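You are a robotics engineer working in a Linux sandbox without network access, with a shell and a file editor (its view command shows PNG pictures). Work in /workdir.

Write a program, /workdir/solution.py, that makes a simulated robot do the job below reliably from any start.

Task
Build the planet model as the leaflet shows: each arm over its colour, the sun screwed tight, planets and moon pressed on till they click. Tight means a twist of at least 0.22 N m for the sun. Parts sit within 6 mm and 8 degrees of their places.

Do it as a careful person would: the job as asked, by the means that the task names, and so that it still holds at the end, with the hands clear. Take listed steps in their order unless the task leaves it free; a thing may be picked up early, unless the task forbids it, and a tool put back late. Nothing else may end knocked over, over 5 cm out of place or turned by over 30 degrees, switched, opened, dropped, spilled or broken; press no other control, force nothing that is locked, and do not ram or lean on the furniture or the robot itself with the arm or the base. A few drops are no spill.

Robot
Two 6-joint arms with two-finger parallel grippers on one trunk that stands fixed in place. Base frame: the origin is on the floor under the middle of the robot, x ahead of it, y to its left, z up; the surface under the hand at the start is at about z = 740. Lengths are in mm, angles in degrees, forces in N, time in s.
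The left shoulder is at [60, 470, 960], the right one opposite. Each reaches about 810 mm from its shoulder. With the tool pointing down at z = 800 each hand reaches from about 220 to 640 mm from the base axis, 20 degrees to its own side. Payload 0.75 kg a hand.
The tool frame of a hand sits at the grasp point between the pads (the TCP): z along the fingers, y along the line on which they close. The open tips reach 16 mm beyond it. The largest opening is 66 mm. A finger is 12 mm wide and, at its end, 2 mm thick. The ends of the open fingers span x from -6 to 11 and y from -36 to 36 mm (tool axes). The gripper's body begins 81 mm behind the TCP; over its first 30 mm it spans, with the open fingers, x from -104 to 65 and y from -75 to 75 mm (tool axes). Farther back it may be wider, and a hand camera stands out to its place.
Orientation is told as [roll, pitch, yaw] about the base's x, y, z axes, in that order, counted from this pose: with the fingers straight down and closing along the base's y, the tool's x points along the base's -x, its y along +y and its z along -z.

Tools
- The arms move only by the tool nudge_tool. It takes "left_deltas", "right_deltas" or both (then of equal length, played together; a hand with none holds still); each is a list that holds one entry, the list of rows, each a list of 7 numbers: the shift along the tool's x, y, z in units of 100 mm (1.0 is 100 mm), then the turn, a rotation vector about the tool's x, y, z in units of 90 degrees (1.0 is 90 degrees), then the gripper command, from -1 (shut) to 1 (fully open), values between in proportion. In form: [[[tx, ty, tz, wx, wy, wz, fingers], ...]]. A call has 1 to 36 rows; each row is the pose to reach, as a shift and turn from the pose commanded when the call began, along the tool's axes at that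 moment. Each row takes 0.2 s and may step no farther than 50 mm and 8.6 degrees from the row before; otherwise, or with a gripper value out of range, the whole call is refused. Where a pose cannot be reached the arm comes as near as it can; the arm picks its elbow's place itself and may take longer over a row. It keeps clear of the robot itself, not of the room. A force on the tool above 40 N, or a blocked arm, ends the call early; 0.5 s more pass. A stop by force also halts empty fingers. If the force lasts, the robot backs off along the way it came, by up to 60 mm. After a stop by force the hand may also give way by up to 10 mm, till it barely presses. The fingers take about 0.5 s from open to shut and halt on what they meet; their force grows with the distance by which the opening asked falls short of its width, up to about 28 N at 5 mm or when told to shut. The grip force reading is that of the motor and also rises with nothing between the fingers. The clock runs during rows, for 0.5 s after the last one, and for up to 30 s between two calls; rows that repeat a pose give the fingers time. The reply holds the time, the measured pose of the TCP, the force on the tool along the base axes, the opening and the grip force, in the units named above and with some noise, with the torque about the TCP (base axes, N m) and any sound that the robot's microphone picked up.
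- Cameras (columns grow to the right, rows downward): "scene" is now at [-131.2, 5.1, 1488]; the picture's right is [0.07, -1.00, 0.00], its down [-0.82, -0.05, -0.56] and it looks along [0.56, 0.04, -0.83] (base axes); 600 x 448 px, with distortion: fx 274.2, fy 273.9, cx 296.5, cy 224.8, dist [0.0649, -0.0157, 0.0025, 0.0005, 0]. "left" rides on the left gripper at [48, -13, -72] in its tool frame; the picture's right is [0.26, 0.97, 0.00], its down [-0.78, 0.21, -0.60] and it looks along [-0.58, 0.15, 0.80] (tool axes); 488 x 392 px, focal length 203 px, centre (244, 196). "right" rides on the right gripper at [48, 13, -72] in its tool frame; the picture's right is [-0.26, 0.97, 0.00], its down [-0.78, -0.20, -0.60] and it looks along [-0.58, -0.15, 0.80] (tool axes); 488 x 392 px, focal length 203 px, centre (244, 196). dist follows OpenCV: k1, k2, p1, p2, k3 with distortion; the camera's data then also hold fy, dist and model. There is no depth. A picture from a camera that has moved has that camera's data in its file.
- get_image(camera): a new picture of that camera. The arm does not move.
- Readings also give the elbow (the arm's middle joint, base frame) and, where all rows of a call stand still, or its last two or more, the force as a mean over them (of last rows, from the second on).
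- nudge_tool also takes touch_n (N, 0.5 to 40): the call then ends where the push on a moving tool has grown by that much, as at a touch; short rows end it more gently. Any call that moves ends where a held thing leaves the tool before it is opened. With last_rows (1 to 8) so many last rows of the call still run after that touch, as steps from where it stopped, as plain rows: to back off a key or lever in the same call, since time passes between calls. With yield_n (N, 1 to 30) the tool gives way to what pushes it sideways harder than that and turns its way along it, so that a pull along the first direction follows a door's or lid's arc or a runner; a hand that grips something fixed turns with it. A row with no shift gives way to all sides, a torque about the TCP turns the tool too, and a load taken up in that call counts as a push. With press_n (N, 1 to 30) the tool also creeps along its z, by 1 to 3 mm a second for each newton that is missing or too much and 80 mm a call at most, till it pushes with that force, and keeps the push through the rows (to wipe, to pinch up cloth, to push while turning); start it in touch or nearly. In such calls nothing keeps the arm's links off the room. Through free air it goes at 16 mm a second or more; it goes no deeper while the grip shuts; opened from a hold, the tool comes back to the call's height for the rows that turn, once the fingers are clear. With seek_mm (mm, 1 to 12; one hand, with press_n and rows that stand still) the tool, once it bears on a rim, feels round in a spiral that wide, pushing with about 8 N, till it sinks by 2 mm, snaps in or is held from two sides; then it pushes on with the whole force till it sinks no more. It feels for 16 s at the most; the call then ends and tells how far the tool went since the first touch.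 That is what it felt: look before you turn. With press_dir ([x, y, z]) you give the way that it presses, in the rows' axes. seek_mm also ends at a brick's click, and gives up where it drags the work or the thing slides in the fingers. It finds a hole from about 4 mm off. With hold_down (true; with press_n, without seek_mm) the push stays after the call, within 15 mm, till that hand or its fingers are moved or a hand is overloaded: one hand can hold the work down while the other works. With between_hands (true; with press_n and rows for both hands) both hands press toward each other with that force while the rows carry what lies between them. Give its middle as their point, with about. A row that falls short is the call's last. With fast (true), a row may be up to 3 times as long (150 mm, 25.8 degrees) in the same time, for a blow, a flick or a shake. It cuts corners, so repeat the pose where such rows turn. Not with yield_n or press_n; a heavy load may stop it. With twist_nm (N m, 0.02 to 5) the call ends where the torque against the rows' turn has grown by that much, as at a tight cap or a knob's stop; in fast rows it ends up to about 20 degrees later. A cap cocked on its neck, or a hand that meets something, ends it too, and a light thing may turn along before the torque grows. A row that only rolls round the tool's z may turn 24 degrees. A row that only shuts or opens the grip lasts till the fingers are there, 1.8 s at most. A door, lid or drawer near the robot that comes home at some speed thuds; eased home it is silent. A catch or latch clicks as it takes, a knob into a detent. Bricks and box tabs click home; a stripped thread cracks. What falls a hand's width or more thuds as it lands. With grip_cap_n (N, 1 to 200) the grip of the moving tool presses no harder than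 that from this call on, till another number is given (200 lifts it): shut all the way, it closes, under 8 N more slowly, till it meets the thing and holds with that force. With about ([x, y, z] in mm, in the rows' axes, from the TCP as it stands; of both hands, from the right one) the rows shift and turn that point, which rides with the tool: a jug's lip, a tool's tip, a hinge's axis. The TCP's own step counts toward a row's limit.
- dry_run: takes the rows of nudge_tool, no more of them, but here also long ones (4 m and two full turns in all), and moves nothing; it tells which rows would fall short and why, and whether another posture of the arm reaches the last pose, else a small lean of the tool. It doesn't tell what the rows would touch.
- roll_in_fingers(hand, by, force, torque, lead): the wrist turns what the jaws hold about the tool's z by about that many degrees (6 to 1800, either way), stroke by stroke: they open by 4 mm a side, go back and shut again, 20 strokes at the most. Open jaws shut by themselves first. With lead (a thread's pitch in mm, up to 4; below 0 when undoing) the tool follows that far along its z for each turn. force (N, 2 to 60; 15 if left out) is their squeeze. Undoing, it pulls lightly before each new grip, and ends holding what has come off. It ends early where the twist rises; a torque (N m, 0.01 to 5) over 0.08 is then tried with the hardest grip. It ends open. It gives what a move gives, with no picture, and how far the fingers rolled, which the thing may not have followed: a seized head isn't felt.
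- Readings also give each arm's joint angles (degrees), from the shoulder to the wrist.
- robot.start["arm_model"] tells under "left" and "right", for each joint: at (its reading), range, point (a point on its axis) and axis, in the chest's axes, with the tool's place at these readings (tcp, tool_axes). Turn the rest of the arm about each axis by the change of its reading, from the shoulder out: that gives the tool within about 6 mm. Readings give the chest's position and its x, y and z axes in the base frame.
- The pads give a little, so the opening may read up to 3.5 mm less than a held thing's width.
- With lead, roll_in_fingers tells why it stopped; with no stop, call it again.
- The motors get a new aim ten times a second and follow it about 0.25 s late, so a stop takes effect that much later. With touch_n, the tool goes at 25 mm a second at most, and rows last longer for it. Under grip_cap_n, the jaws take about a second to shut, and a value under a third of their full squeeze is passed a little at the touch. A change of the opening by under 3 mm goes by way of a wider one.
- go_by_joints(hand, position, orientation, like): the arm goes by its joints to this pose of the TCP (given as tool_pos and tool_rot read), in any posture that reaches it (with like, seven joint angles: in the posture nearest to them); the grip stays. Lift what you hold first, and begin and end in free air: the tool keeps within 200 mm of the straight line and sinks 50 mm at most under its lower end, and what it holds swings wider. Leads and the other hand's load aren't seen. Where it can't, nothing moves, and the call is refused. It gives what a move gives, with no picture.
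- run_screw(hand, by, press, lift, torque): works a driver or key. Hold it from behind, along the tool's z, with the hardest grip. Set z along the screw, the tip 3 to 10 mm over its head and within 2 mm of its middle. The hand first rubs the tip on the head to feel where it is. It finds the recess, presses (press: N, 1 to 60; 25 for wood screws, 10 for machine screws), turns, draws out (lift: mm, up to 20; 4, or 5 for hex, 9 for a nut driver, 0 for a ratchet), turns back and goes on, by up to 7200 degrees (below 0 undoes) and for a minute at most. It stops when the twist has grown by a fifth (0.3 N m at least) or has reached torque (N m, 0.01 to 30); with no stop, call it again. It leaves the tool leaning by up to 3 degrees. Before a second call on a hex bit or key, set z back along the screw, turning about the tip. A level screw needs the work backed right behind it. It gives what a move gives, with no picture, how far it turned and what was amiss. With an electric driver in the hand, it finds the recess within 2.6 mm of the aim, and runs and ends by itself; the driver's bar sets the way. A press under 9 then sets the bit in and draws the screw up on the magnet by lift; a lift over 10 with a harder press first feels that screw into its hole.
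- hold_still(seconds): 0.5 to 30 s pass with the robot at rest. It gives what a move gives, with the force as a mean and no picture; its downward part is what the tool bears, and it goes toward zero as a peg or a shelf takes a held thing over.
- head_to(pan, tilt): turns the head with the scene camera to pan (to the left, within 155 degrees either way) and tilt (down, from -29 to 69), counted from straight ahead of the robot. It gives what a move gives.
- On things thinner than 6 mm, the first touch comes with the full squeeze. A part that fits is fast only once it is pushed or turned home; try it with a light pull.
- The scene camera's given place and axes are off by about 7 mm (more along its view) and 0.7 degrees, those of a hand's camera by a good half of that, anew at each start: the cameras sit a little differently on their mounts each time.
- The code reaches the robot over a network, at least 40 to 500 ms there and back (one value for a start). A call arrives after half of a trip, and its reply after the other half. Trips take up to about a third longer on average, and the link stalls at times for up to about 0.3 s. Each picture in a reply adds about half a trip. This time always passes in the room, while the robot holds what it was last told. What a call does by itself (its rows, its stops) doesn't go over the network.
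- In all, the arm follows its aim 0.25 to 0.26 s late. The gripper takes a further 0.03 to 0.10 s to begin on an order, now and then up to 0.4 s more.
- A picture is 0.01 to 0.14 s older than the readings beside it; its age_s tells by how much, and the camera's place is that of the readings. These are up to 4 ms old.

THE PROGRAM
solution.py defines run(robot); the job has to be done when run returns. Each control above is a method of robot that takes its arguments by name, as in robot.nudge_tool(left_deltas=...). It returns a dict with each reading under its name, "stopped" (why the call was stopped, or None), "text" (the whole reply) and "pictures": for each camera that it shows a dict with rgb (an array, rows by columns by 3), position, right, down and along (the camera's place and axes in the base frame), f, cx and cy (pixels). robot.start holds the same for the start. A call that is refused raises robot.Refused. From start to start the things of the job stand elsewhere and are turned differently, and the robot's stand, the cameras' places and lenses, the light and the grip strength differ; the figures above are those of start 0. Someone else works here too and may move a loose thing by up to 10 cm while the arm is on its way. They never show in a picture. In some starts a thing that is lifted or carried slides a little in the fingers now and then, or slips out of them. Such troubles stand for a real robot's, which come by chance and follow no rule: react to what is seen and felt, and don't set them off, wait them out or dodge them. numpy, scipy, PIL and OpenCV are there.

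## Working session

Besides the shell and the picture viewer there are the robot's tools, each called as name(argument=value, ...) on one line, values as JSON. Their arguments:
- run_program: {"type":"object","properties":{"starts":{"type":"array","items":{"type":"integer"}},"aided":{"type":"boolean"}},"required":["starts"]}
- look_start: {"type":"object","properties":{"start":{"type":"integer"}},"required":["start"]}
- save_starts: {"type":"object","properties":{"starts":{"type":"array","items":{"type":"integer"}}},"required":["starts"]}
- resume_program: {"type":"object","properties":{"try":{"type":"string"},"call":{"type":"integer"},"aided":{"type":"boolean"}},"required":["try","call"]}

Start 0 reads:
clock: 0.0
left_tool_pos: [319.8, 153.0, 1016.3]
left_tool_rot: [0.7, 0.5, 0.0]
left_ft_force: [-0.3, -1.0, 0.8]
left_torque: [-0.01, 0.01, 0.02]
left_gripper_width: 66.1
left_grasp_force: 0.0
left_joint angles: [50.7, 10.6, 0.0, 84.7, 0.0, 85.5, 50.6]
left_elbow: [132.9, 382.4, 1242.1]
right_tool_pos: [374.8, -185.6, 987.0]
right_tool_rot: [-0.4, 0.4, 0.0]
right_ft_force: [0.1, 0.0, 0.0]
right_torque: [0.01, 0.02, 0.04]
right_gripper_width: 66.0
right_grasp_force: 0.0
right_joint angles: [42.1, 14.0, 0.0, 85.5, 0.0, 81.1, 42.0]
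right_elbow: [154.7, -383.3, 1235.8]
chest position: [0.0, -0.0, 960.1]
chest axes: [[1.0, -0.0002, 0.0], [0.0002, 1.0, 0.0], [0.0, 0.0, 1.0]]
head pan, tilt: [3.8, 55.7]
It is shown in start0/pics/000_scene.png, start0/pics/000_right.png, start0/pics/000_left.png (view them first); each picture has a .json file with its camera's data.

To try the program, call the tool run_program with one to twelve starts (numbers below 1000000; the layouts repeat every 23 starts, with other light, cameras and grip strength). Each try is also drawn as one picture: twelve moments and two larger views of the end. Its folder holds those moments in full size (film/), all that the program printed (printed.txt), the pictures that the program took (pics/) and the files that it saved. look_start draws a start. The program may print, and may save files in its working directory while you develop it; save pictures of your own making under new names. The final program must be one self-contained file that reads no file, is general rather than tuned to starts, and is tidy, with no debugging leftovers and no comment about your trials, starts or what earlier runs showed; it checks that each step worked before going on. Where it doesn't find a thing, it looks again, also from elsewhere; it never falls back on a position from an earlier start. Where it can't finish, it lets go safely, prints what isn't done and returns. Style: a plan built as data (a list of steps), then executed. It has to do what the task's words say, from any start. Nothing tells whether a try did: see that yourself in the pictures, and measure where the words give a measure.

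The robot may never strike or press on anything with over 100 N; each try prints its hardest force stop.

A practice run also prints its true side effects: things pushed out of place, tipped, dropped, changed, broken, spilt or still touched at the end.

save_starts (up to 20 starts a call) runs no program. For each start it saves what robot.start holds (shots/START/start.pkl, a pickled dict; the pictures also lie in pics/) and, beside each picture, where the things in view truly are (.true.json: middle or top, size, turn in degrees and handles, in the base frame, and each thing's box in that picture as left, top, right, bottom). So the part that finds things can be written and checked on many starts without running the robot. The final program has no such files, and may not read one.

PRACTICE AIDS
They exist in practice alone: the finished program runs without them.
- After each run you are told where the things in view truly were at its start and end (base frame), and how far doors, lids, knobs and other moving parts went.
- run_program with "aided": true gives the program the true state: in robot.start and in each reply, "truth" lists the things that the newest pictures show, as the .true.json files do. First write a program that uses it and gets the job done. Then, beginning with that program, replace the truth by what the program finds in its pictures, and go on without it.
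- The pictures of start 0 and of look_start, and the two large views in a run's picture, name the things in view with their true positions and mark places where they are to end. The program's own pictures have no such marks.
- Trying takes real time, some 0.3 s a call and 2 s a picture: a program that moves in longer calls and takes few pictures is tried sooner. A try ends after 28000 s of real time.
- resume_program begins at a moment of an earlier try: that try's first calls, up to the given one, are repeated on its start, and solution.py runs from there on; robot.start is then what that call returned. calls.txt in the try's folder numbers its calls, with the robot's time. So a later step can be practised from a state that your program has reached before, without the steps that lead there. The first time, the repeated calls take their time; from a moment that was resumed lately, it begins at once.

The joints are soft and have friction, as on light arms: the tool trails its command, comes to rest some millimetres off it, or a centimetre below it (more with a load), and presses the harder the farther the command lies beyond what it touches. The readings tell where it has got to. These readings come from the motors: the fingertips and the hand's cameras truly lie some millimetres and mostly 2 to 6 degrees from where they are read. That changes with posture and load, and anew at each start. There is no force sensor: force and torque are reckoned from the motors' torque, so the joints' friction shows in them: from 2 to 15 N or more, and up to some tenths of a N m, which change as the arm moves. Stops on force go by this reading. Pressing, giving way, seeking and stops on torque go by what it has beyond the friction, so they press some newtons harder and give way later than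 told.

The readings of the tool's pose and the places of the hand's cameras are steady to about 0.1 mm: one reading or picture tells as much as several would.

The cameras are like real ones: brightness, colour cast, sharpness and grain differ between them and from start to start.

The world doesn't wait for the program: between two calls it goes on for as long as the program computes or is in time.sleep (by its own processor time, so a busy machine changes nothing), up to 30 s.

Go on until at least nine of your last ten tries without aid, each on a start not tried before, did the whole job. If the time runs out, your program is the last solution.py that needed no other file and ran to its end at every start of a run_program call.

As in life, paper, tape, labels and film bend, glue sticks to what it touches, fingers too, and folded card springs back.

```bash
cd /workdir; ls -laR . | head -50; cat start0/pics/*.json; nproc; free -g; python3 -c "import cv2, scipy, numpy; print(cv2.__version__, scipy.__version__, numpy.__version__)"; python3 --version
```

```text
.:
total 16
drwxr-xr-x  4 agent agent 4096 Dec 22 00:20 .
drwxr-xr-x 22 root  root  4096 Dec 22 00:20 ..
drwxr-xr-x  2 agent agent 4096 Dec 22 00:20 pics
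drwxr-xr-x  3 agent agent 4096 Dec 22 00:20 start0

./pics:
total 8
drwxr-xr-x 2 agent agent 4096 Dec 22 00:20 .
drwxr-xr-x 4 agent agent 4096 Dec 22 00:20 ..

./start0:
total 12
drwxr-xr-x 3 agent agent 4096 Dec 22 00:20 .
drwxr-xr-x 4 agent agent 4096 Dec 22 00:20 ..
drwxr-xr-x 2 agent agent 4096 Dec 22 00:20 pics

./start0/pics:
total 908
drwxr-xr-x 2 agent agent   4096 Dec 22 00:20 .
drwxr-xr-x 3 agent agent   4096 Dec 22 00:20 ..
-rw-r--r-- 1 agent agent    196 Jan  1  1970 000_left.json
-rw-r--r-- 1 agent agent 263971 Jan  1  1970 000_left.png
-rw-r--r-- 1 agent agent    199 Jan  1  1970 000_right.json
-rw-r--r-- 1 agent agent 270326 Jan  1  1970 000_right.png
-rw-r--r-- 1 agent agent    273 Jan  1  1970 000_scene.json
-rw-r--r-- 1 agent agent 371370 Jan  1  1970 000_scene.png
{"position": [272.5, 139.6, 1087.8], "right": [-0.2547, 0.9669, 0.0139], "down": [0.7817, 0.1974, 0.5916], "along": [0.5693, 0.1615, -0.8061], "f": 203.0, "cx": 244.0, "cy": 196.0, "age_s": 0.051}{"position": [328.2, -172.5, 1060.6], "right": [0.2561, 0.9666, -0.0092], "down": [0.7812, -0.2013, 0.5909], "along": [0.5693, -0.1585, -0.8067], "f": 203.0, "cx": 244.0, "cy": 196.0, "age_s": 0.031}{"position": [-131.2, 5.1, 1488.0], "right": [0.0658, -0.9978, 0.0], "down": [-0.8245, -0.0544, -0.5633], "along": [0.5621, 0.0371, -0.8263], "f": 274.2, "cx": 296.5, "cy": 224.8, "fy": 273.9, "dist": [0.0649, -0.0157, 0.0025, 0.0005, 0], "model": "radial", "age_s": 0.036}2
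               total        used        free      shared  buff/cache   available
Mem:               3           0           3           0           0           3
Swap:              0           0           0
4.12.0 1.16.1 2.3.5
Python 3.13.15
```

View /workdir/start0/pics/000_scene.png

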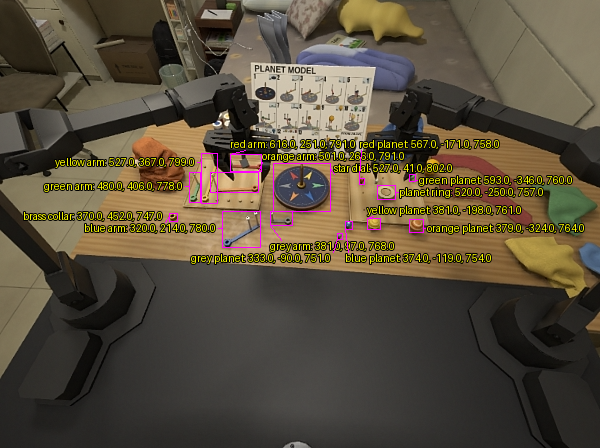

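View /workdir/start0/pics/000_right.png

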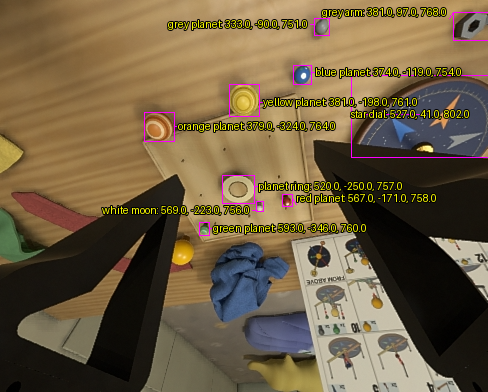

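View /workdir/start0/pics/000_left.png

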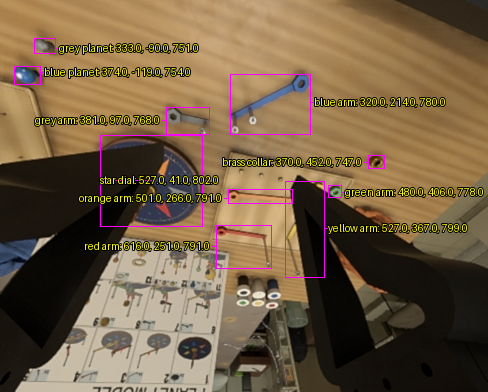

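save_starts(starts=[0,1,2,3,4,5,6,7,8,9,10,11])

```text
shots/0: start.pkl, pics/000_scene.true.json, pics/000_right.true.json, pics/000_left.true.json
shots/1: start.pkl, pics/000_scene.true.json, pics/000_right.true.json, pics/000_left.true.json
shots/2: start.pkl, pics/000_scene.true.json, pics/000_right.true.json, pics/000_left.true.json
shots/3: start.pkl, pics/000_scene.true.json, pics/000_right.true.json, pics/000_left.true.json
shots/4: start.pkl, pics/000_scene.true.json, pics/000_right.true.json, pics/000_left.true.json
shots/5: start.pkl, pics/000_scene.true.json, pics/000_right.true.json, pics/000_left.true.json
shots/6: start.pkl, pics/000_scene.true.json, pics/000_right.true.json, pics/000_left.true.json
shots/7: start.pkl, pics/000_scene.true.json, pics/000_right.true.json, pics/000_left.true.json
shots/8: start.pkl, pics/000_scene.true.json, pics/000_right.true.json, pics/000_left.true.json
shots/9: start.pkl, pics/000_scene.true.json, pics/000_right.true.json, pics/000_left.true.json
shots/10: start.pkl, pics/000_scene.true.json, pics/000_right.true.json, pics/000_left.true.json
shots/11: start.pkl, pics/000_scene.true.json, pics/000_right.true.json, pics/000_left.true.json
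```

look_start(start=1)

```text
clock: 0.0
left_tool_pos: [342.0, 92.5, 993.5]
left_tool_rot: [0.6, 0.5, -0.1]
left_ft_force: [-0.5, 0.3, -0.1]
left_torque: [-0.03, 0.02, -0.01]
left_gripper_width: 65.9
left_grasp_force: 0.0
left_joint angles: [53.2, 23.5, 0.0, 69.9, 0.1, 87.4, 53.1]
left_elbow: [161.4, 329.0, 1211.3]
right_tool_pos: [359.6, -212.2, 1011.0]
right_tool_rot: [-0.3, 0.6, 0.1]
right_ft_force: [-0.4, -0.1, -0.5]
right_torque: [-0.01, 0.01, -0.02]
right_gripper_width: 66.0
right_grasp_force: 0.1
right_joint angles: [40.7, 7.9, 0.0, 89.4, 0.1, 83.4, 40.5]
right_elbow: [138.3, -405.4, 1252.9]
chest position: [-0.0, 0.2, 960.0]
chest axes: [[1.0, -0.0002, 0.0], [0.0002, 1.0, 0.0], [0.0, 0.0, 1.0]]
head pan, tilt: [-0.6, 56.2]
pictures: runs/002_start1/pics/000_scene.png, runs/002_start1/pics/000_right.png, runs/002_start1/pics/000_left.png
```

```bash
cd /workdir; ls shots/0 shots/0/pics; cat shots/0/pics/000_scene.true.json; echo; python3 -c "
import pickle
s=pickle.load(open('shots/0/start.pkl','rb'))
for k,v in s.items():
    if k=='pictures':
        for c,p in v.items(): print(c,{a:(b.shape if hasattr(b,'shape') and a=='rgb' else b) for a,b in p.items()})
    else: print(k,repr(v))
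"
```

```text
shots/0:
pics
start.pkl

shots/0/pics:
000_left.json
000_left.png
000_left.true.json
000_right.json
000_right.png
000_right.true.json
000_scene.json
000_scene.png
000_scene.true.json
{"time_s": 0.0, "things": [{"name": "star dial", "centre": [527.0, 41.0, 802.0], "size": [200.0, 200.0, 124.0], "yaw": -85.0, "tilt": 0, "foot_top_z": [740.0, 864.0], "box": [273, 163, 330, 211]}, {"name": "yellow arm", "centre": [527.0, 367.0, 799.0], "size": [177.0, 25.0, 106.0], "yaw": 1.0, "tilt": 0, "foot_top_z": [746.0, 852.0], "box": [201, 153, 217, 203]}, {"name": "orange arm", "centre": [501.0, 266.0, 791.0], "size": [147.0, 25.0, 91.0], "yaw": 97.0, "tilt": 0, "foot_top_z": [746.0, 837.0], "box": [210, 172, 258, 192]}, {"name": "red arm", "centre": [616.0, 251.0, 791.0], "size": [123.0, 25.0, 90.0], "yaw": 90.0, "tilt": 0, "foot_top_z": [746.0, 836.0], "box": [230, 154, 261, 171]}, {"name": "blue arm", "centre": [320.0, 214.0, 780.0], "size": [128.0, 25.0, 80.0], "yaw": -50.0, "tilt": 0, "foot_top_z": [740.0, 820.0], "box": [222, 211, 260, 247]}, {"name": "green arm", "centre": [480.0, 406.0, 778.0], "size": [83.0, 25.0, 65.0], "yaw": 1.0, "tilt": 0, "foot_top_z": [746.0, 811.0], "box": [189, 172, 200, 202]}, {"name": "grey arm", "centre": [381.0, 97.0, 768.0], "size": [67.0, 25.0, 55.0], "yaw": 92.0, "tilt": 0, "foot_top_z": [740.0, 795.0], "box": [270, 211, 292, 225]}, {"name": "planet ring", "centre": [520.0, -250.0, 757.0], "size": [58.0, 58.0, 4.0], "yaw": -90.0, "tilt": 0, "foot_top_z": [755.0, 759.0], "box": [377, 185, 395, 199]}, {"name": "brass collar", "centre": [370.0, 452.0, 747.0], "size": [22.0, 22.0, 14.0], "yaw": 51.0, "tilt": 0, "foot_top_z": [740.0, 754.0], "box": [169, 213, 177, 221]}, {"name": "yellow planet", "centre": [381.0, -198.0, 761.0], "size":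 [40.0, 40.0, 42.0], "yaw": -169.0, "tilt": 0, "foot_top_z": [740.0, 782.0], "box": [367, 218, 380, 229]}, {"name": "orange planet", "centre": [379.0, -324.0, 764.0], "size": [40.0, 40.0, 48.0], "yaw": -66.0, "tilt": 0, "foot_top_z": [740.0, 788.0], "box": [409, 219, 423, 232]}, {"name": "red planet", "centre": [567.0, -171.0, 758.0], "size": [17.0, 17.0, 25.0], "yaw": 145.0, "tilt": 0, "foot_top_z": [746.0, 771.0], "box": [359, 178, 364, 184]}, {"name": "blue planet", "centre": [374.0, -119.0, 754.0], "size": [21.0, 21.0, 29.0], "yaw": -28.0, "tilt": 0, "foot_top_z": [740.0, 769.0], "box": [345, 221, 352, 229]}, {"name": "white moon", "centre": [569.0, -223.0, 756.0], "size": [13.0, 13.0, 21.0], "yaw": 166.0, "tilt": 0, "foot_top_z": [746.0, 767.0]}, {"name": "green planet", "centre": [593.0, -346.0, 760.0], "size": [20.0, 20.0, 28.0], "yaw": 19.0, "tilt": 0, "foot_top_z": [746.0, 774.0], "box": [409, 174, 415, 181]}, {"name": "grey planet", "centre": [333.0, -90.0, 751.0], "size": [15.0, 15.0, 23.0], "yaw": -16.0, "tilt": 0, "foot_top_z": [740.0, 763.0], "box": [337, 233, 342, 239]}]}
stopped None
text 'clock: 0.0\nleft_tool_pos: [319.8, 153.0, 1016.3]\nleft_tool_rot: [0.7, 0.5, 0.0]\nleft_ft_force: [-0.3, -1.0, 0.8]\nleft_torque: [-0.01, 0.01, 0.02]\nleft_gripper_width: 66.1\nleft_grasp_force: 0.0\nleft_joint angles: [50.7, 10.6, 0.0, 84.7, 0.0, 85.5, 50.6]\nleft_elbow: [132.9, 382.4, 1242.1]\nright_tool_pos: [374.8, -185.6, 987.0]\nright_tool_rot: [-0.4, 0.4, 0.0]\nright_ft_force: [0.1, 0.0, 0.0]\nright_torque: [0.01, 0.02, 0.04]\nright_gripper_width: 66.0\nright_grasp_force: 0.0\nright_joint angles: [42.1, 14.0, 0.0, 85.5, 0.0, 81.1, 42.0]\nright_elbow: [154.7, -383.3, 1235.8]\nchest position: [0.0, -0.0, 960.1]\nchest axes: [[1.0, -0.0002, 0.0], [0.0002, 1.0, 0.0],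 [0.0, 0.0, 1.0]]\nhead pan, tilt: [3.8, 55.7]'
clock 0.0
left_tool_pos [319.8, 153.0, 1016.3]
left_tool_rot [0.7, 0.5, 0.0]
left_ft_force [-0.3, -1.0, 0.8]
left_torque [-0.01, 0.01, 0.02]
left_gripper_width 66.1
left_grasp_force 0.0
left_joint angles [50.7, 10.6, 0.0, 84.7, 0.0, 85.5, 50.6]
left_elbow [132.9, 382.4, 1242.1]
right_tool_pos [374.8, -185.6, 987.0]
right_tool_rot [-0.4, 0.4, 0.0]
right_ft_force [0.1, 0.0, 0.0]
right_torque [0.01, 0.02, 0.04]
right_gripper_width 66.0
right_grasp_force 0.0
right_joint angles [42.1, 14.0, 0.0, 85.5, 0.0, 81.1, 42.0]
right_elbow [154.7, -383.3, 1235.8]
chest position [0.0, -0.0, 960.1]
chest axes [[1.0, -0.0002, 0.0], [0.0002, 1.0, 0.0], [0.0, 0.0, 1.0]]
head pan, tilt [3.8, 55.7]
scene {'position': array([-131.2,    5.1, 1488. ]), 'right': array([ 0.0658, -0.9978,  0.    ]), 'down': array([-0.8245, -0.0544, -0.5633]), 'along': array([ 0.5621,  0.0371, -0.8263]), 'f': 274.2, 'cx': 296.5, 'cy': 224.8, 'fy': 273.9, 'dist': array([ 0.0649, -0.0157,  0.0025,  0.0005,  0.    ]), 'model': 'radial', 'age_s': 0.036, 'rgb': (448, 600, 3)}
right {'position': array([ 328.2, -172.5, 1060.6]), 'right': array([ 0.2561,  0.9666, -0.0092]), 'down': array([ 0.7812, -0.2013,  0.5909]), 'along': array([ 0.5693, -0.1585, -0.8067]), 'f': 203.0, 'cx': 244.0, 'cy': 196.0, 'age_s': 0.031, 'rgb': (392, 488, 3)}
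left {'position': array([ 272.5,  139.6, 1087.8]), 'right': array([-0.2547,  0.9669,  0.0139]), 'down': array([0.7817, 0.1974, 0.5916]), 'along': array([ 0.5693,  0.1615, -0.8061]), 'f': 203.0, 'cx': 244.0, 'cy': 196.0, 'age_s': 0.051, 'rgb': (392, 488, 3)}
arm_model {'left': {'at': [50.69, 10.65, 0.0, 84.68, -0.04, 85.51, 50.61], 'range': [[-175.0, 175.0], [-104.0, 70.0], [0.0, 0.0], [2.0, 178.0], [-175.0, 175.0], [-105.0, 126.0], [-175.0, 175.0]], 'point': [[60.0, 470.0, -48.0], [60.0, 470.0, 0.0], [60.0, 470.0, 0.0], [132.2, 381.8, 283.8], [258.3, 227.8, 265.3], [321.4, 150.7, 256.0], [320.5, 151.9, 151.3]], 'axis': [[0.0, 0.0, -1.0], [0.7737, 0.6335, 0.0], [0.0, 0.0, 0.0], [0.7737, 0.6335, 0.0], [-0.6308, 0.7704, 0.0928], [0.7738, 0.6334, 0.0007], [0.0087, -0.0117, 0.9999]], 'slides': [False, False, False, False, False, False, False], 'tcp': [319.8, 153.1, 56.3], 'tool_axes': [[-1.0, 0.0006, 0.0079], [0.0007, 0.9999, 0.0117], [-0.0079, 0.0117, -0.9999]]}, 'right': {'at': [42.11, 14.05, 0.0, 85.52, -0.01, 81.06, 42.04], 'range': [[-175.0, 175.0], [-104.0, 70.0], [0.0, 0.0], [2.0, 178.0], [-175.0, 175.0], [-105.0, 126.0], [-175.0, 175.0]], 'point': [[60.0, -470.0, -48.1], [60.0, -470.0, 0.0], [60.0, -470.0, 0.0], [156.9, -382.4, 276.6], [303.2, -250.2, 243.3], [376.3, -184.0, 226.7], [375.5, -184.8, 122.0]], 'axis': [[0.0, 0.0, 1.0], [-0.6706, 0.7418, 0.0], [0.0, 0.0, 0.0], [-0.6706, 0.7418, 0.0], [0.7315, 0.6613, -0.1662], [-0.6706, 0.7418, -0.0001], [-0.0081, -0.0074, -0.9999]], 'slides': [False, False, False, False, False, False, False], 'tcp': [374.8, -185.5, 27.0], 'tool_axes': [[-1.0, -0.0005, 0.0073], [-0.0006, 1.0, -0.0074], [-0.0073, -0.0074, -0.9999]]}}
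```

View /workdir/runs/002_start1/pics/000_scene.png

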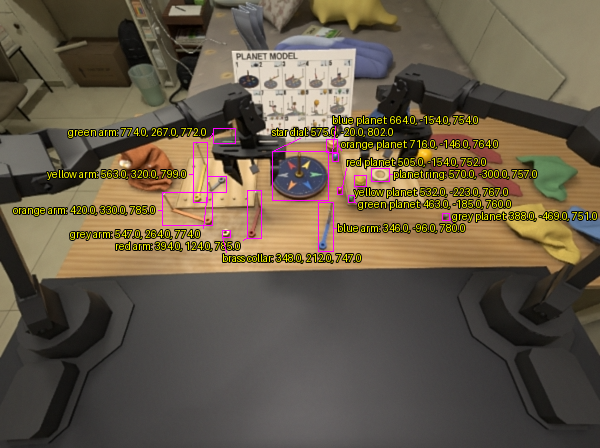

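```bash
cd /workdir; mkdir -p v; cat > crop.py <<'E'
import sys,cv2
f,x0,y0,x1,y1,s=sys.argv[1],*map(int,sys.argv[2:7])
im=cv2.imread(f)[y0:y1,x0:x1]
im=cv2.resize(im,None,fx=s,fy=s,interpolation=cv2.INTER_CUBIC)
if len(sys.argv)>8: im=cv2.rotate(im,cv2.ROTATE_180)
cv2.imwrite(sys.argv[7],im)
E
python3 crop.py shots/0/pics/000_scene.png 130 50 480 270 4 v/a.png; python3 crop.py shots/0/pics/000_left.png 0 0 488 392 3 v/b.png r;python3 crop.py shots/0/pics/000_right.png 0 0 488 392 3 v/c.png r
```

```text
(no output)
```

View /workdir/v/a.png

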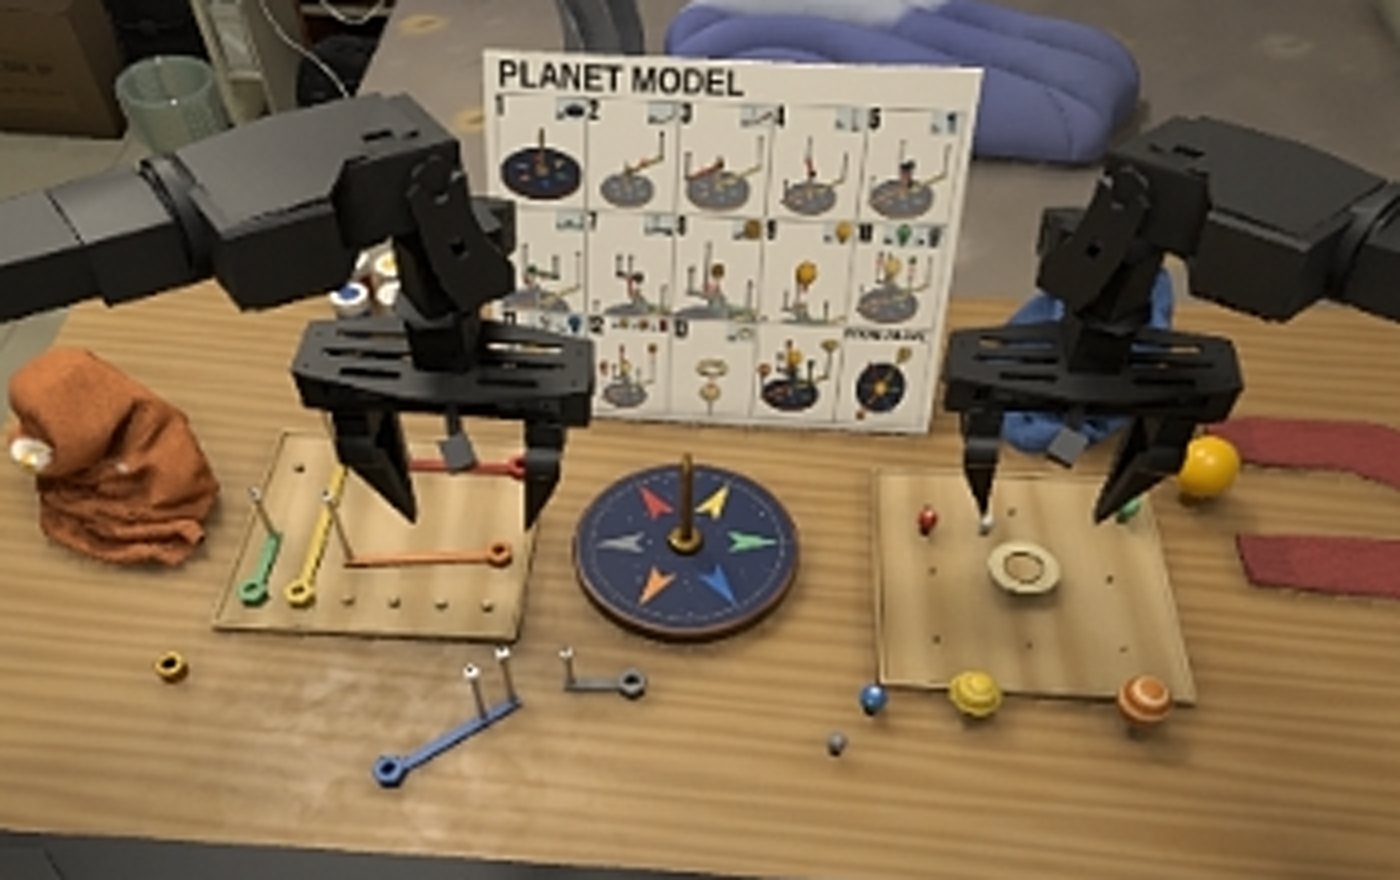

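View /workdir/v/b.png

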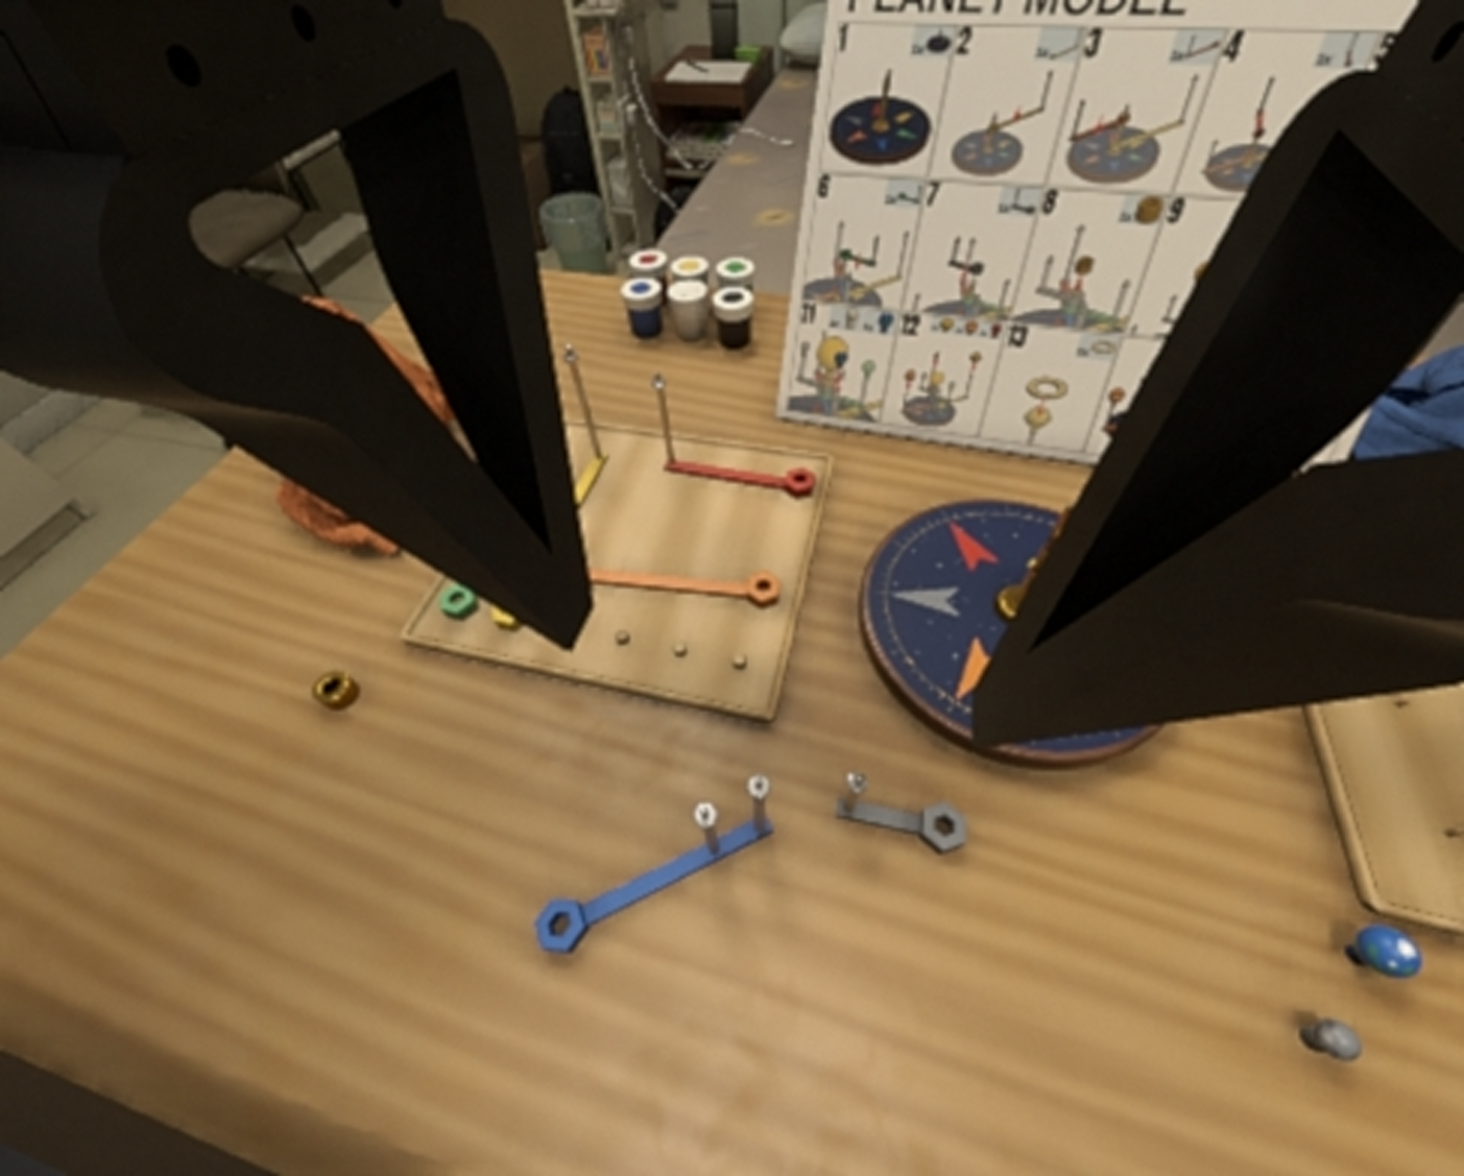

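View /workdir/v/c.png

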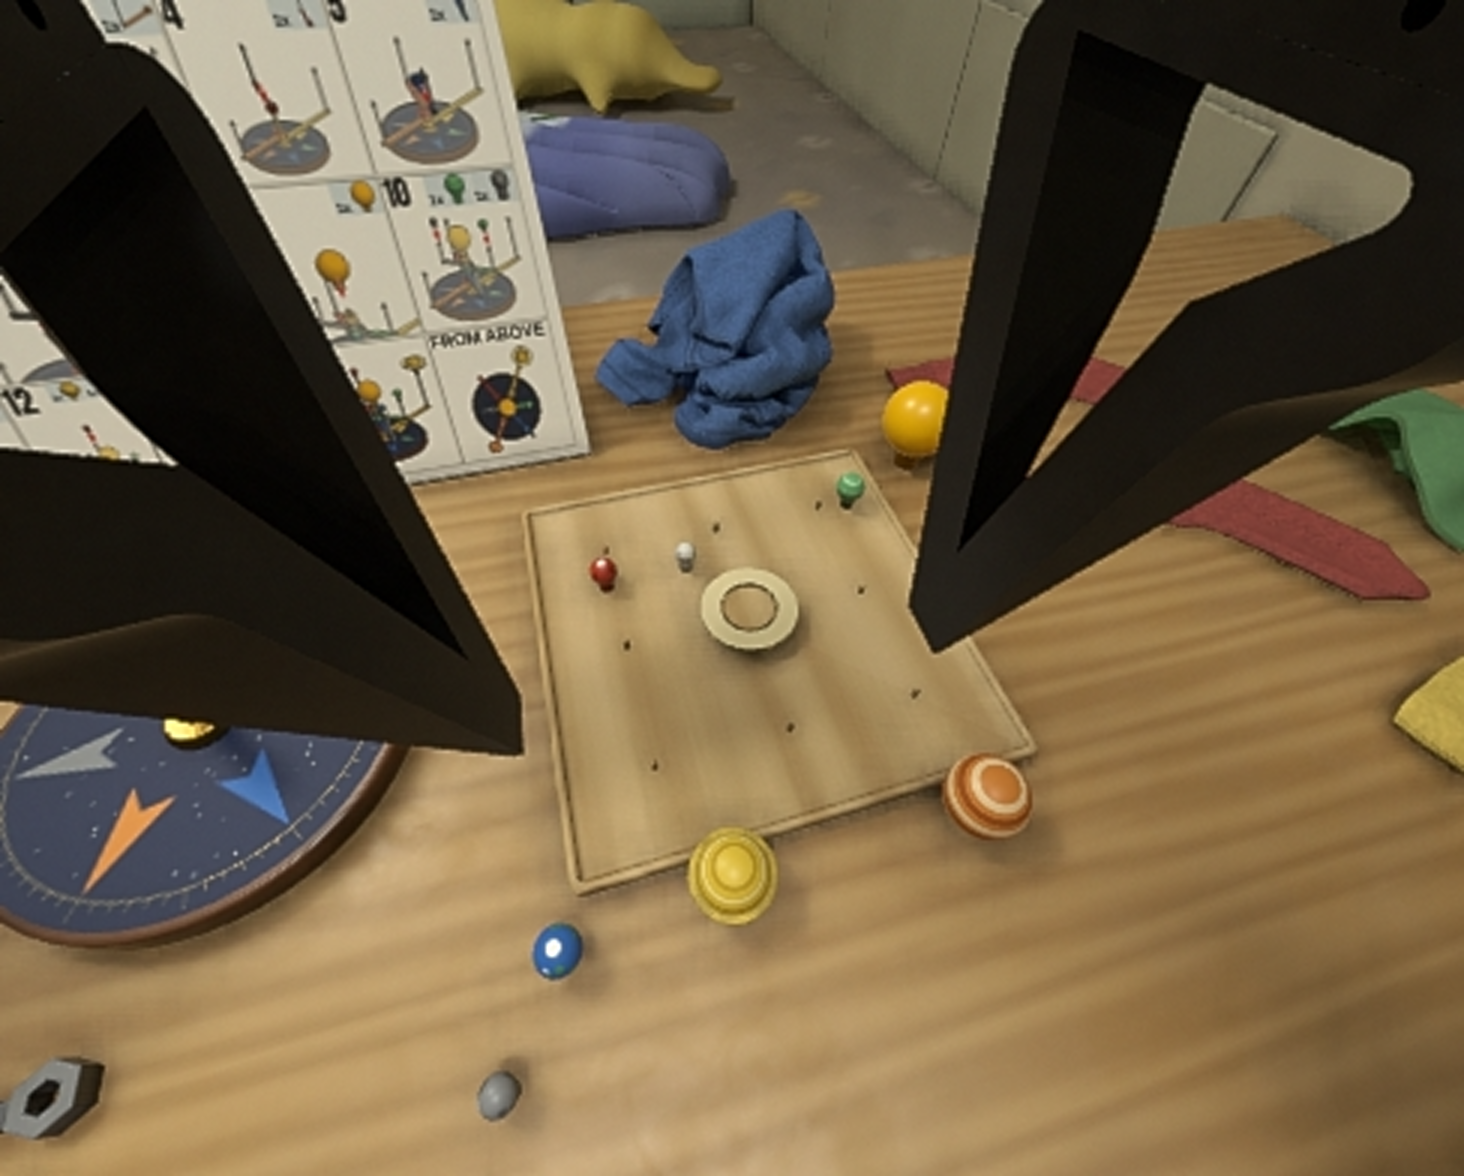

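save_starts(starts=[12,13,14,15,16,17,18,19,20,21,22])

```text
shots/12: start.pkl, pics/000_scene.true.json, pics/000_right.true.json, pics/000_left.true.json
shots/13: start.pkl, pics/000_scene.true.json, pics/000_right.true.json, pics/000_left.true.json
shots/14: start.pkl, pics/000_scene.true.json, pics/000_right.true.json, pics/000_left.true.json
shots/15: start.pkl, pics/000_scene.true.json, pics/000_right.true.json, pics/000_left.true.json
shots/16: start.pkl, pics/000_scene.true.json, pics/000_right.true.json, pics/000_left.true.json
shots/17: start.pkl, pics/000_scene.true.json, pics/000_right.true.json, pics/000_left.true.json
shots/18: start.pkl, pics/000_scene.true.json, pics/000_right.true.json, pics/000_left.true.json
shots/19: start.pkl, pics/000_scene.true.json, pics/000_right.true.json, pics/000_left.true.json
shots/20: start.pkl, pics/000_scene.true.json, pics/000_right.true.json, pics/000_left.true.json
shots/21: start.pkl, pics/000_scene.true.json, pics/000_right.true.json, pics/000_left.true.json
shots/22: start.pkl, pics/000_scene.true.json, pics/000_right.true.json, pics/000_left.true.json
```

```bash
cd /workdir; cat > ls_truth.py <<'E'
import json,glob,sys
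def truth(s):
    T={}
    for c in ('scene','left','right'):
        try:
            for t in json.load(open(f'shots/{s}/pics/000_{c}.true.json'))['things']: T.setdefault(t['name'],t)
        except FileNotFoundError: pass
    return T
if __name__=='__main__':
  for s in range(12):
    T=truth(s)
    print(s,len(T))
    for n in sorted(T):
        t=T[n]; print('   ',n,t['centre'],t['size'],t['yaw'],t['tilt'],{k:v for k,v in t.items() if k not in('name','centre','size','yaw','tilt','box','foot_top_z')})
E
python3 ls_truth.py | head -80
```

```text
0 16
    blue arm [320.0, 214.0, 780.0] [128.0, 25.0, 80.0] -50.0 0 {}
    blue planet [374.0, -119.0, 754.0] [21.0, 21.0, 29.0] -28.0 0 {}
    brass collar [370.0, 452.0, 747.0] [22.0, 22.0, 14.0] 51.0 0 {}
    green arm [480.0, 406.0, 778.0] [83.0, 25.0, 65.0] 1.0 0 {}
    green planet [593.0, -346.0, 760.0] [20.0, 20.0, 28.0] 19.0 0 {}
    grey arm [381.0, 97.0, 768.0] [67.0, 25.0, 55.0] 92.0 0 {}
    grey planet [333.0, -90.0, 751.0] [15.0, 15.0, 23.0] -16.0 0 {}
    orange arm [501.0, 266.0, 791.0] [147.0, 25.0, 91.0] 97.0 0 {}
    orange planet [379.0, -324.0, 764.0] [40.0, 40.0, 48.0] -66.0 0 {}
    planet ring [520.0, -250.0, 757.0] [58.0, 58.0, 4.0] -90.0 0 {}
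    red arm [616.0, 251.0, 791.0] [123.0, 25.0, 90.0] 90.0 0 {}
    red planet [567.0, -171.0, 758.0] [17.0, 17.0, 25.0] 145.0 0 {}
    star dial [527.0, 41.0, 802.0] [200.0, 200.0, 124.0] -85.0 0 {}
    white moon [569.0, -223.0, 756.0] [13.0, 13.0, 21.0] 166.0 0 {}
    yellow arm [527.0, 367.0, 799.0] [177.0, 25.0, 106.0] 1.0 0 {}
    yellow planet [381.0, -198.0, 761.0] [40.0, 40.0, 42.0] -169.0 0 {}
1 16
    blue arm [346.0, -96.0, 780.0] [128.0, 25.0, 80.0] -16.0 0 {}
    blue planet [664.0, -154.0, 754.0] [21.0, 21.0, 29.0] 101.0 0 {}
    brass collar [348.0, 212.0, 747.0] [22.0, 22.0, 14.0] 151.0 0 {}
    green arm [774.0, 267.0, 772.0] [83.0, 25.0, 65.0] -89.0 0 {}
    green planet [463.0, -185.0, 760.0] [20.0, 20.0, 28.0] -3.0 0 {}
    grey arm [547.0, 264.0, 774.0] [67.0, 25.0, 55.0] 143.0 0 {}
    grey planet [388.0, -469.0, 751.0] [15.0, 15.0, 23.0] -84.0 0 {}
    orange arm [420.0, 330.0, 785.0] [147.0, 25.0, 91.0] 68.0 0 {}
    orange planet [716.0, -146.0, 764.0] [40.0, 40.0, 48.0] -17.0 0 {}
    planet ring [570.0, -300.0, 757.0] [58.0, 58.0, 4.0] -90.0 0 {}
    red arm [394.0, 124.0, 785.0] [123.0, 25.0, 90.0] -10.0 0 {}
    red planet [505.0, -154.0, 752.0] [17.0, 17.0, 25.0] -54.0 0 {}
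    star dial [575.0, -20.0, 802.0] [200.0, 200.0, 124.0] -90.0 0 {}
    white moon [660.0, -336.0, 756.0] [13.0, 13.0, 21.0] -129.0 0 {}
    yellow arm [563.0, 320.0, 799.0] [177.0, 25.0, 106.0] 0.0 0 {}
    yellow planet [532.0, -223.0, 767.0] [40.0, 40.0, 42.0] 154.0 0 {}
2 16
    blue arm [352.0, 307.0, 780.0] [128.0, 25.0, 80.0] -130.0 0 {}
    blue planet [617.0, -224.0, 760.0] [21.0, 21.0, 29.0] 2.0 0 {}
    brass collar [416.0, 474.0, 747.0] [22.0, 22.0, 14.0] 147.0 0 {}
    green arm [466.0, 410.0, 778.0] [83.0, 25.0, 65.0] 0.0 0 {}
    green planet [436.0, -58.0, 754.0] [20.0, 20.0, 28.0] 89.0 0 {}
    grey arm [611.0, 290.0, 774.0] [67.0, 25.0, 55.0] -121.0 0 {}
    grey planet [517.0, -83.0, 751.0] [15.0, 15.0, 23.0] 109.0 0 {}
    orange arm [314.0, -14.0, 785.0] [147.0, 25.0, 91.0] -68.0 0 {}
    orange planet [403.0, -340.0, 770.0] [40.0, 40.0, 48.0] 99.0 0 {}
    planet ring [517.0, -266.0, 757.0] [58.0, 58.0, 4.0] -91.0 0 {}
    red arm [501.0, 233.0, 791.0] [123.0, 25.0, 90.0] -36.0 0 {}
    red planet [609.0, -100.0, 752.0] [17.0, 17.0, 25.0] -154.0 0 {}
    star dial [567.0, 46.0, 802.0] [200.0, 200.0, 124.0] -88.0 0 {}
    white moon [444.0, -96.0, 750.0] [13.0, 13.0, 21.0] -16.0 0 {}
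    yellow arm [513.0, 370.0, 799.0] [177.0, 25.0, 106.0] 0.0 0 {}
    yellow planet [320.0, -222.0, 761.0] [40.0, 40.0, 42.0] 102.0 0 {}
3 16
    blue arm [531.0, 198.0, 786.0] [128.0, 25.0, 80.0] -174.0 0 {}
    blue planet [607.0, -234.0, 760.0] [21.0, 21.0, 29.0] 74.0 0 {}
    brass collar [678.0, 193.0, 747.0] [22.0, 22.0, 14.0] 102.0 0 {}
    green arm [376.0, 517.0, 772.0] [83.0, 25.0, 65.0] 83.0 0 {}
    green planet [458.0, -232.0, 760.0] [20.0, 20.0, 28.0] -93.0 0 {}
    grey arm [694.0, 310.0, 768.0] [67.0, 25.0, 55.0] 52.0 0 {}
    grey planet [575.0, -392.0, 747.0] [15.0, 15.0, 23.0] -34.0 78 {}
    orange arm [323.0, 332.0, 785.0] [147.0, 25.0, 91.0] -56.0 0 {}
    orange planet [642.0, 5.0, 758.0] [40.0, 40.0, 48.0] -61.0 61 {}
    planet ring [520.0, -250.0, 757.0] [58.0, 58.0, 4.0] -90.0 0 {}
    red arm [486.0, 330.0, 791.0] [123.0, 25.0, 90.0] 0.0 0 {}
    red planet [612.0, -186.0, 758.0] [17.0, 17.0, 25.0] -111.0 0 {}
    star dial [450.0, 23.0, 802.0] [200.0, 200.0, 124.0] 69.0 0 {}
    white moon [581.0, -292.0, 756.0] [13.0, 13.0, 21.0] -137.0 0 {}
    yellow arm [513.0, 370.0, 799.0] [177.0, 25.0, 106.0] 0.0 0 {}
    yellow planet [340.0, -218.0, 761.0] [40.0, 40.0, 42.0] -80.0 0 {}
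4 16
    blue arm [488.0, 210.0, 786.0] [128.0, 25.0, 80.0] 0.0 0 {}
    blue planet [653.0, 110.0, 754.0] [21.0, 21.0, 29.0] 62.0 0 {}
    brass collar [716.0, 449.0, 747.0] [22.0, 22.0, 14.0] -175.0 0 {}
    green arm [371.0, 425.0, 772.0] [83.0, 25.0, 65.0] 100.0 0 {}
    green planet [510.0, -98.0, 754.0] [20.0, 20.0, 28.0] -152.0 0 {}
    grey arm [346.0, 179.0, 768.0] [67.0, 25.0, 55.0] 107.0 0 {}
    grey planet [333.0, -217.0, 751.0] [15.0, 15.0, 23.0] 129.0 0 {}
    orange arm [498.0, 250.0, 791.0] [147.0, 25.0, 91.0] 0.0 0 {}
    orange planet [342.0, -289.0, 764.0] [40.0, 40.0, 48.0] 145.0 0 {}
    planet ring [520.0, -250.0, 757.0] [58.0, 58.0, 4.0] -90.0 0 {}
    red arm [486.0, 330.0, 791.0] [123.0, 25.0, 90.0] 0.0 0 {}
```

```bash
cd /workdir; cat > plot_layouts.py <<'E'
import numpy as np, cv2
from ls_truth import truth
from collections import defaultdict
D=defaultdict(list)
for s in range(23):
    T=truth(s)
    for n,t in T.items(): D[n].append((s,*t['centre'],t['yaw'],t['tilt']))
for n in sorted(D):
    a=np.array(D[n]); print(n,len(a),'x',a[:,1].min(),a[:,1].max(),'y',a[:,2].min(),a[:,2].max(),'z',sorted(set(a[:,3])),'tilted',[(int(r[0]),r[5]) for r in a if r[5]>0])
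print(np.array(D['star dial']))
print(np.array(D['planet ring']))
ims=[]
for s in range(23):
    im=cv2.imread(f'shots/{s}/pics/000_scene.png')[40:290,90:510]
    im=cv2.resize(im,None,fx=1.8,fy=1.8,interpolation=cv2.INTER_CUBIC)
    cv2.putText(im,str(s),(10,30),0,1,(0,255,255),2)
    ims.append(im)
ims.append(ims[0]*0)
for k in range(4):
    g=ims[k*6:k*6+6]
    cv2.imwrite(f'v/lay{k}.png',np.vstack([np.hstack(g[i*2:i*2+2]) for i in range(3)]))
E
python3 plot_layouts.py
```

```text
blue arm 23 x 302.0 696.0 y -96.0 365.0 z [np.float64(780.0), np.float64(786.0)] tilted []
blue planet 23 x 299.0 691.0 y -410.0 110.0 z [np.float64(749.0), np.float64(750.0), np.float64(754.0), np.float64(760.0)] tilted [(16, np.float64(82.0)), (18, np.float64(70.0))]
brass collar 23 x 323.0 745.0 y 84.0 535.0 z [np.float64(747.0), np.float64(753.0)] tilted []
green arm 23 x 231.0 774.0 y 141.0 524.0 z [np.float64(772.0), np.float64(778.0)] tilted []
green planet 23 x 287.0 644.0 y -476.0 -58.0 z [np.float64(749.0), np.float64(754.0), np.float64(760.0)] tilted [(13, np.float64(71.0)), (16, np.float64(2.0))]
grey arm 23 x 250.0 694.0 y -74.0 456.0 z [np.float64(768.0), np.float64(774.0)] tilted []
grey planet 21 x 279.0 710.0 y -469.0 -83.0 z [np.float64(747.0), np.float64(751.0), np.float64(757.0)] tilted [(3, np.float64(78.0)), (5, np.float64(78.0))]
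orange arm 23 x 300.0 548.0 y -44.0 376.0 z [np.float64(785.0), np.float64(791.0)] tilted []
orange planet 23 x 278.0 716.0 y -491.0 42.0 z [np.float64(758.0), np.float64(759.0), np.float64(764.0), np.float64(770.0)] tilted [(3, np.float64(61.0)), (6, np.float64(79.0)), (10, np.float64(82.0))]
parts board 1 x 527.0 527.0 y -196.0 -196.0 z [np.float64(749.0)] tilted []
planet ring 23 x 517.0 570.0 y -350.0 -196.0 z [np.float64(757.0)] tilted []
red arm 23 x 352.0 645.0 y 124.0 452.0 z [np.float64(785.0), np.float64(791.0)] tilted []
red planet 23 x 309.0 631.0 y -463.0 91.0 z [np.float64(752.0), np.float64(758.0)] tilted []
star dial 23 x 421.0 628.0 y -83.0 82.0 z [np.float64(802.0)] tilted []
sun 6 x 311.0 632.0 y -435.0 -130.0 z [np.float64(773.0), np.float64(779.0)] tilted []
white moon 18 x 335.0 676.0 y -516.0 -72.0 z [np.float64(746.0), np.float64(750.0), np.float64(756.0)] tilted [(10, np.float64(82.0))]
yellow arm 23 x 513.0 563.0 y 270.0 420.0 z [np.float64(799.0)] tilted []
yellow planet 23 x 320.0 639.0 y -552.0 -131.0 z [np.float64(755.0), np.float64(761.0), np.float64(767.0)] tilted [(11, np.float64(57.0)), (18, np.float64(57.0))]
[[   0.  527.   41.  802.  -85.    0.]
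 [   1.  575.  -20.  802.  -90.    0.]
 [   2.  567.   46.  802.  -88.    0.]
 [   3.  450.   23.  802.   69.    0.]
 [   4.  508.   33.  802.  -89.    0.]
 [   5.  526.   17.  802.  -87.    0.]
 [   6.  525.   30.  802.  -90.    0.]
 [   7.  525.  -70.  802.  -90.    0.]
 [   8.  547.  -69.  802.  -78.    0.]
 [   9.  535.   12.  802.  -77.    0.]
 [  10.  536.  -50.  802.  -83.    0.]
 [  11.  543.   40.  802.  -84.    0.]
 [  12.  518.   23.  802. -173.    0.]
 [  13.  529.   -6.  802.  -90.    0.]
 [  14.  568.    3.  802. -177.    0.]
 [  15.  526.  -57.  802.   99.    0.]
 [  16.  562.   82.  802.    6.    0.]
 [  17.  456.   30.  802.  112.    0.]
 [  18.  628.   72.  802.  -83.    0.]
 [  19.  522.   33.  802.  -91.    0.]
 [  20.  574.    4.  802.   11.    0.]
 [  21.  421.  -83.  802.  -18.    0.]
 [  22.  549.  -59.  802. -175.    0.]]
[[   0.  520. -250.  757.  -90.    0.]
 [   1.  570. -300.  757.  -90.    0.]
 [   2.  517. -266.  757.  -91.    0.]
 [   3.  520. -250.  757.  -90.    0.]
 [   4.  520. -250.  757.  -90.    0.]
 [   5.  528. -244.  757.  -88.    0.]
 [   6.  520. -250.  757.  -90.    0.]
 [   7.  520. -350.  757.  -90.    0.]
 [   8.  520. -350.  757.  -90.    0.]
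 [   9.  520. -250.  757.  -90.    0.]
 [  10.  520. -350.  757.  -90.    0.]
 [  11.  520. -250.  757.  -90.    0.]
 [  12.  520. -250.  757.  -90.    0.]
 [  13.  520. -250.  757.  -90.    0.]
 [  14.  520. -250.  757.  -90.    0.]
 [  15.  520. -350.  757.  -90.    0.]
 [  16.  527. -196.  757.  -93.    0.]
 [  17.  520. -250.  757.  -90.    0.]
 [  18.  570. -200.  757.  -90.    0.]
 [  19.  520. -250.  757.  -90.    0.]
 [  20.  520. -250.  757.  -90.    0.]
 [  21.  520. -350.  757.  -90.    0.]
 [  22.  520. -350.  757.  -90.    0.]]
```

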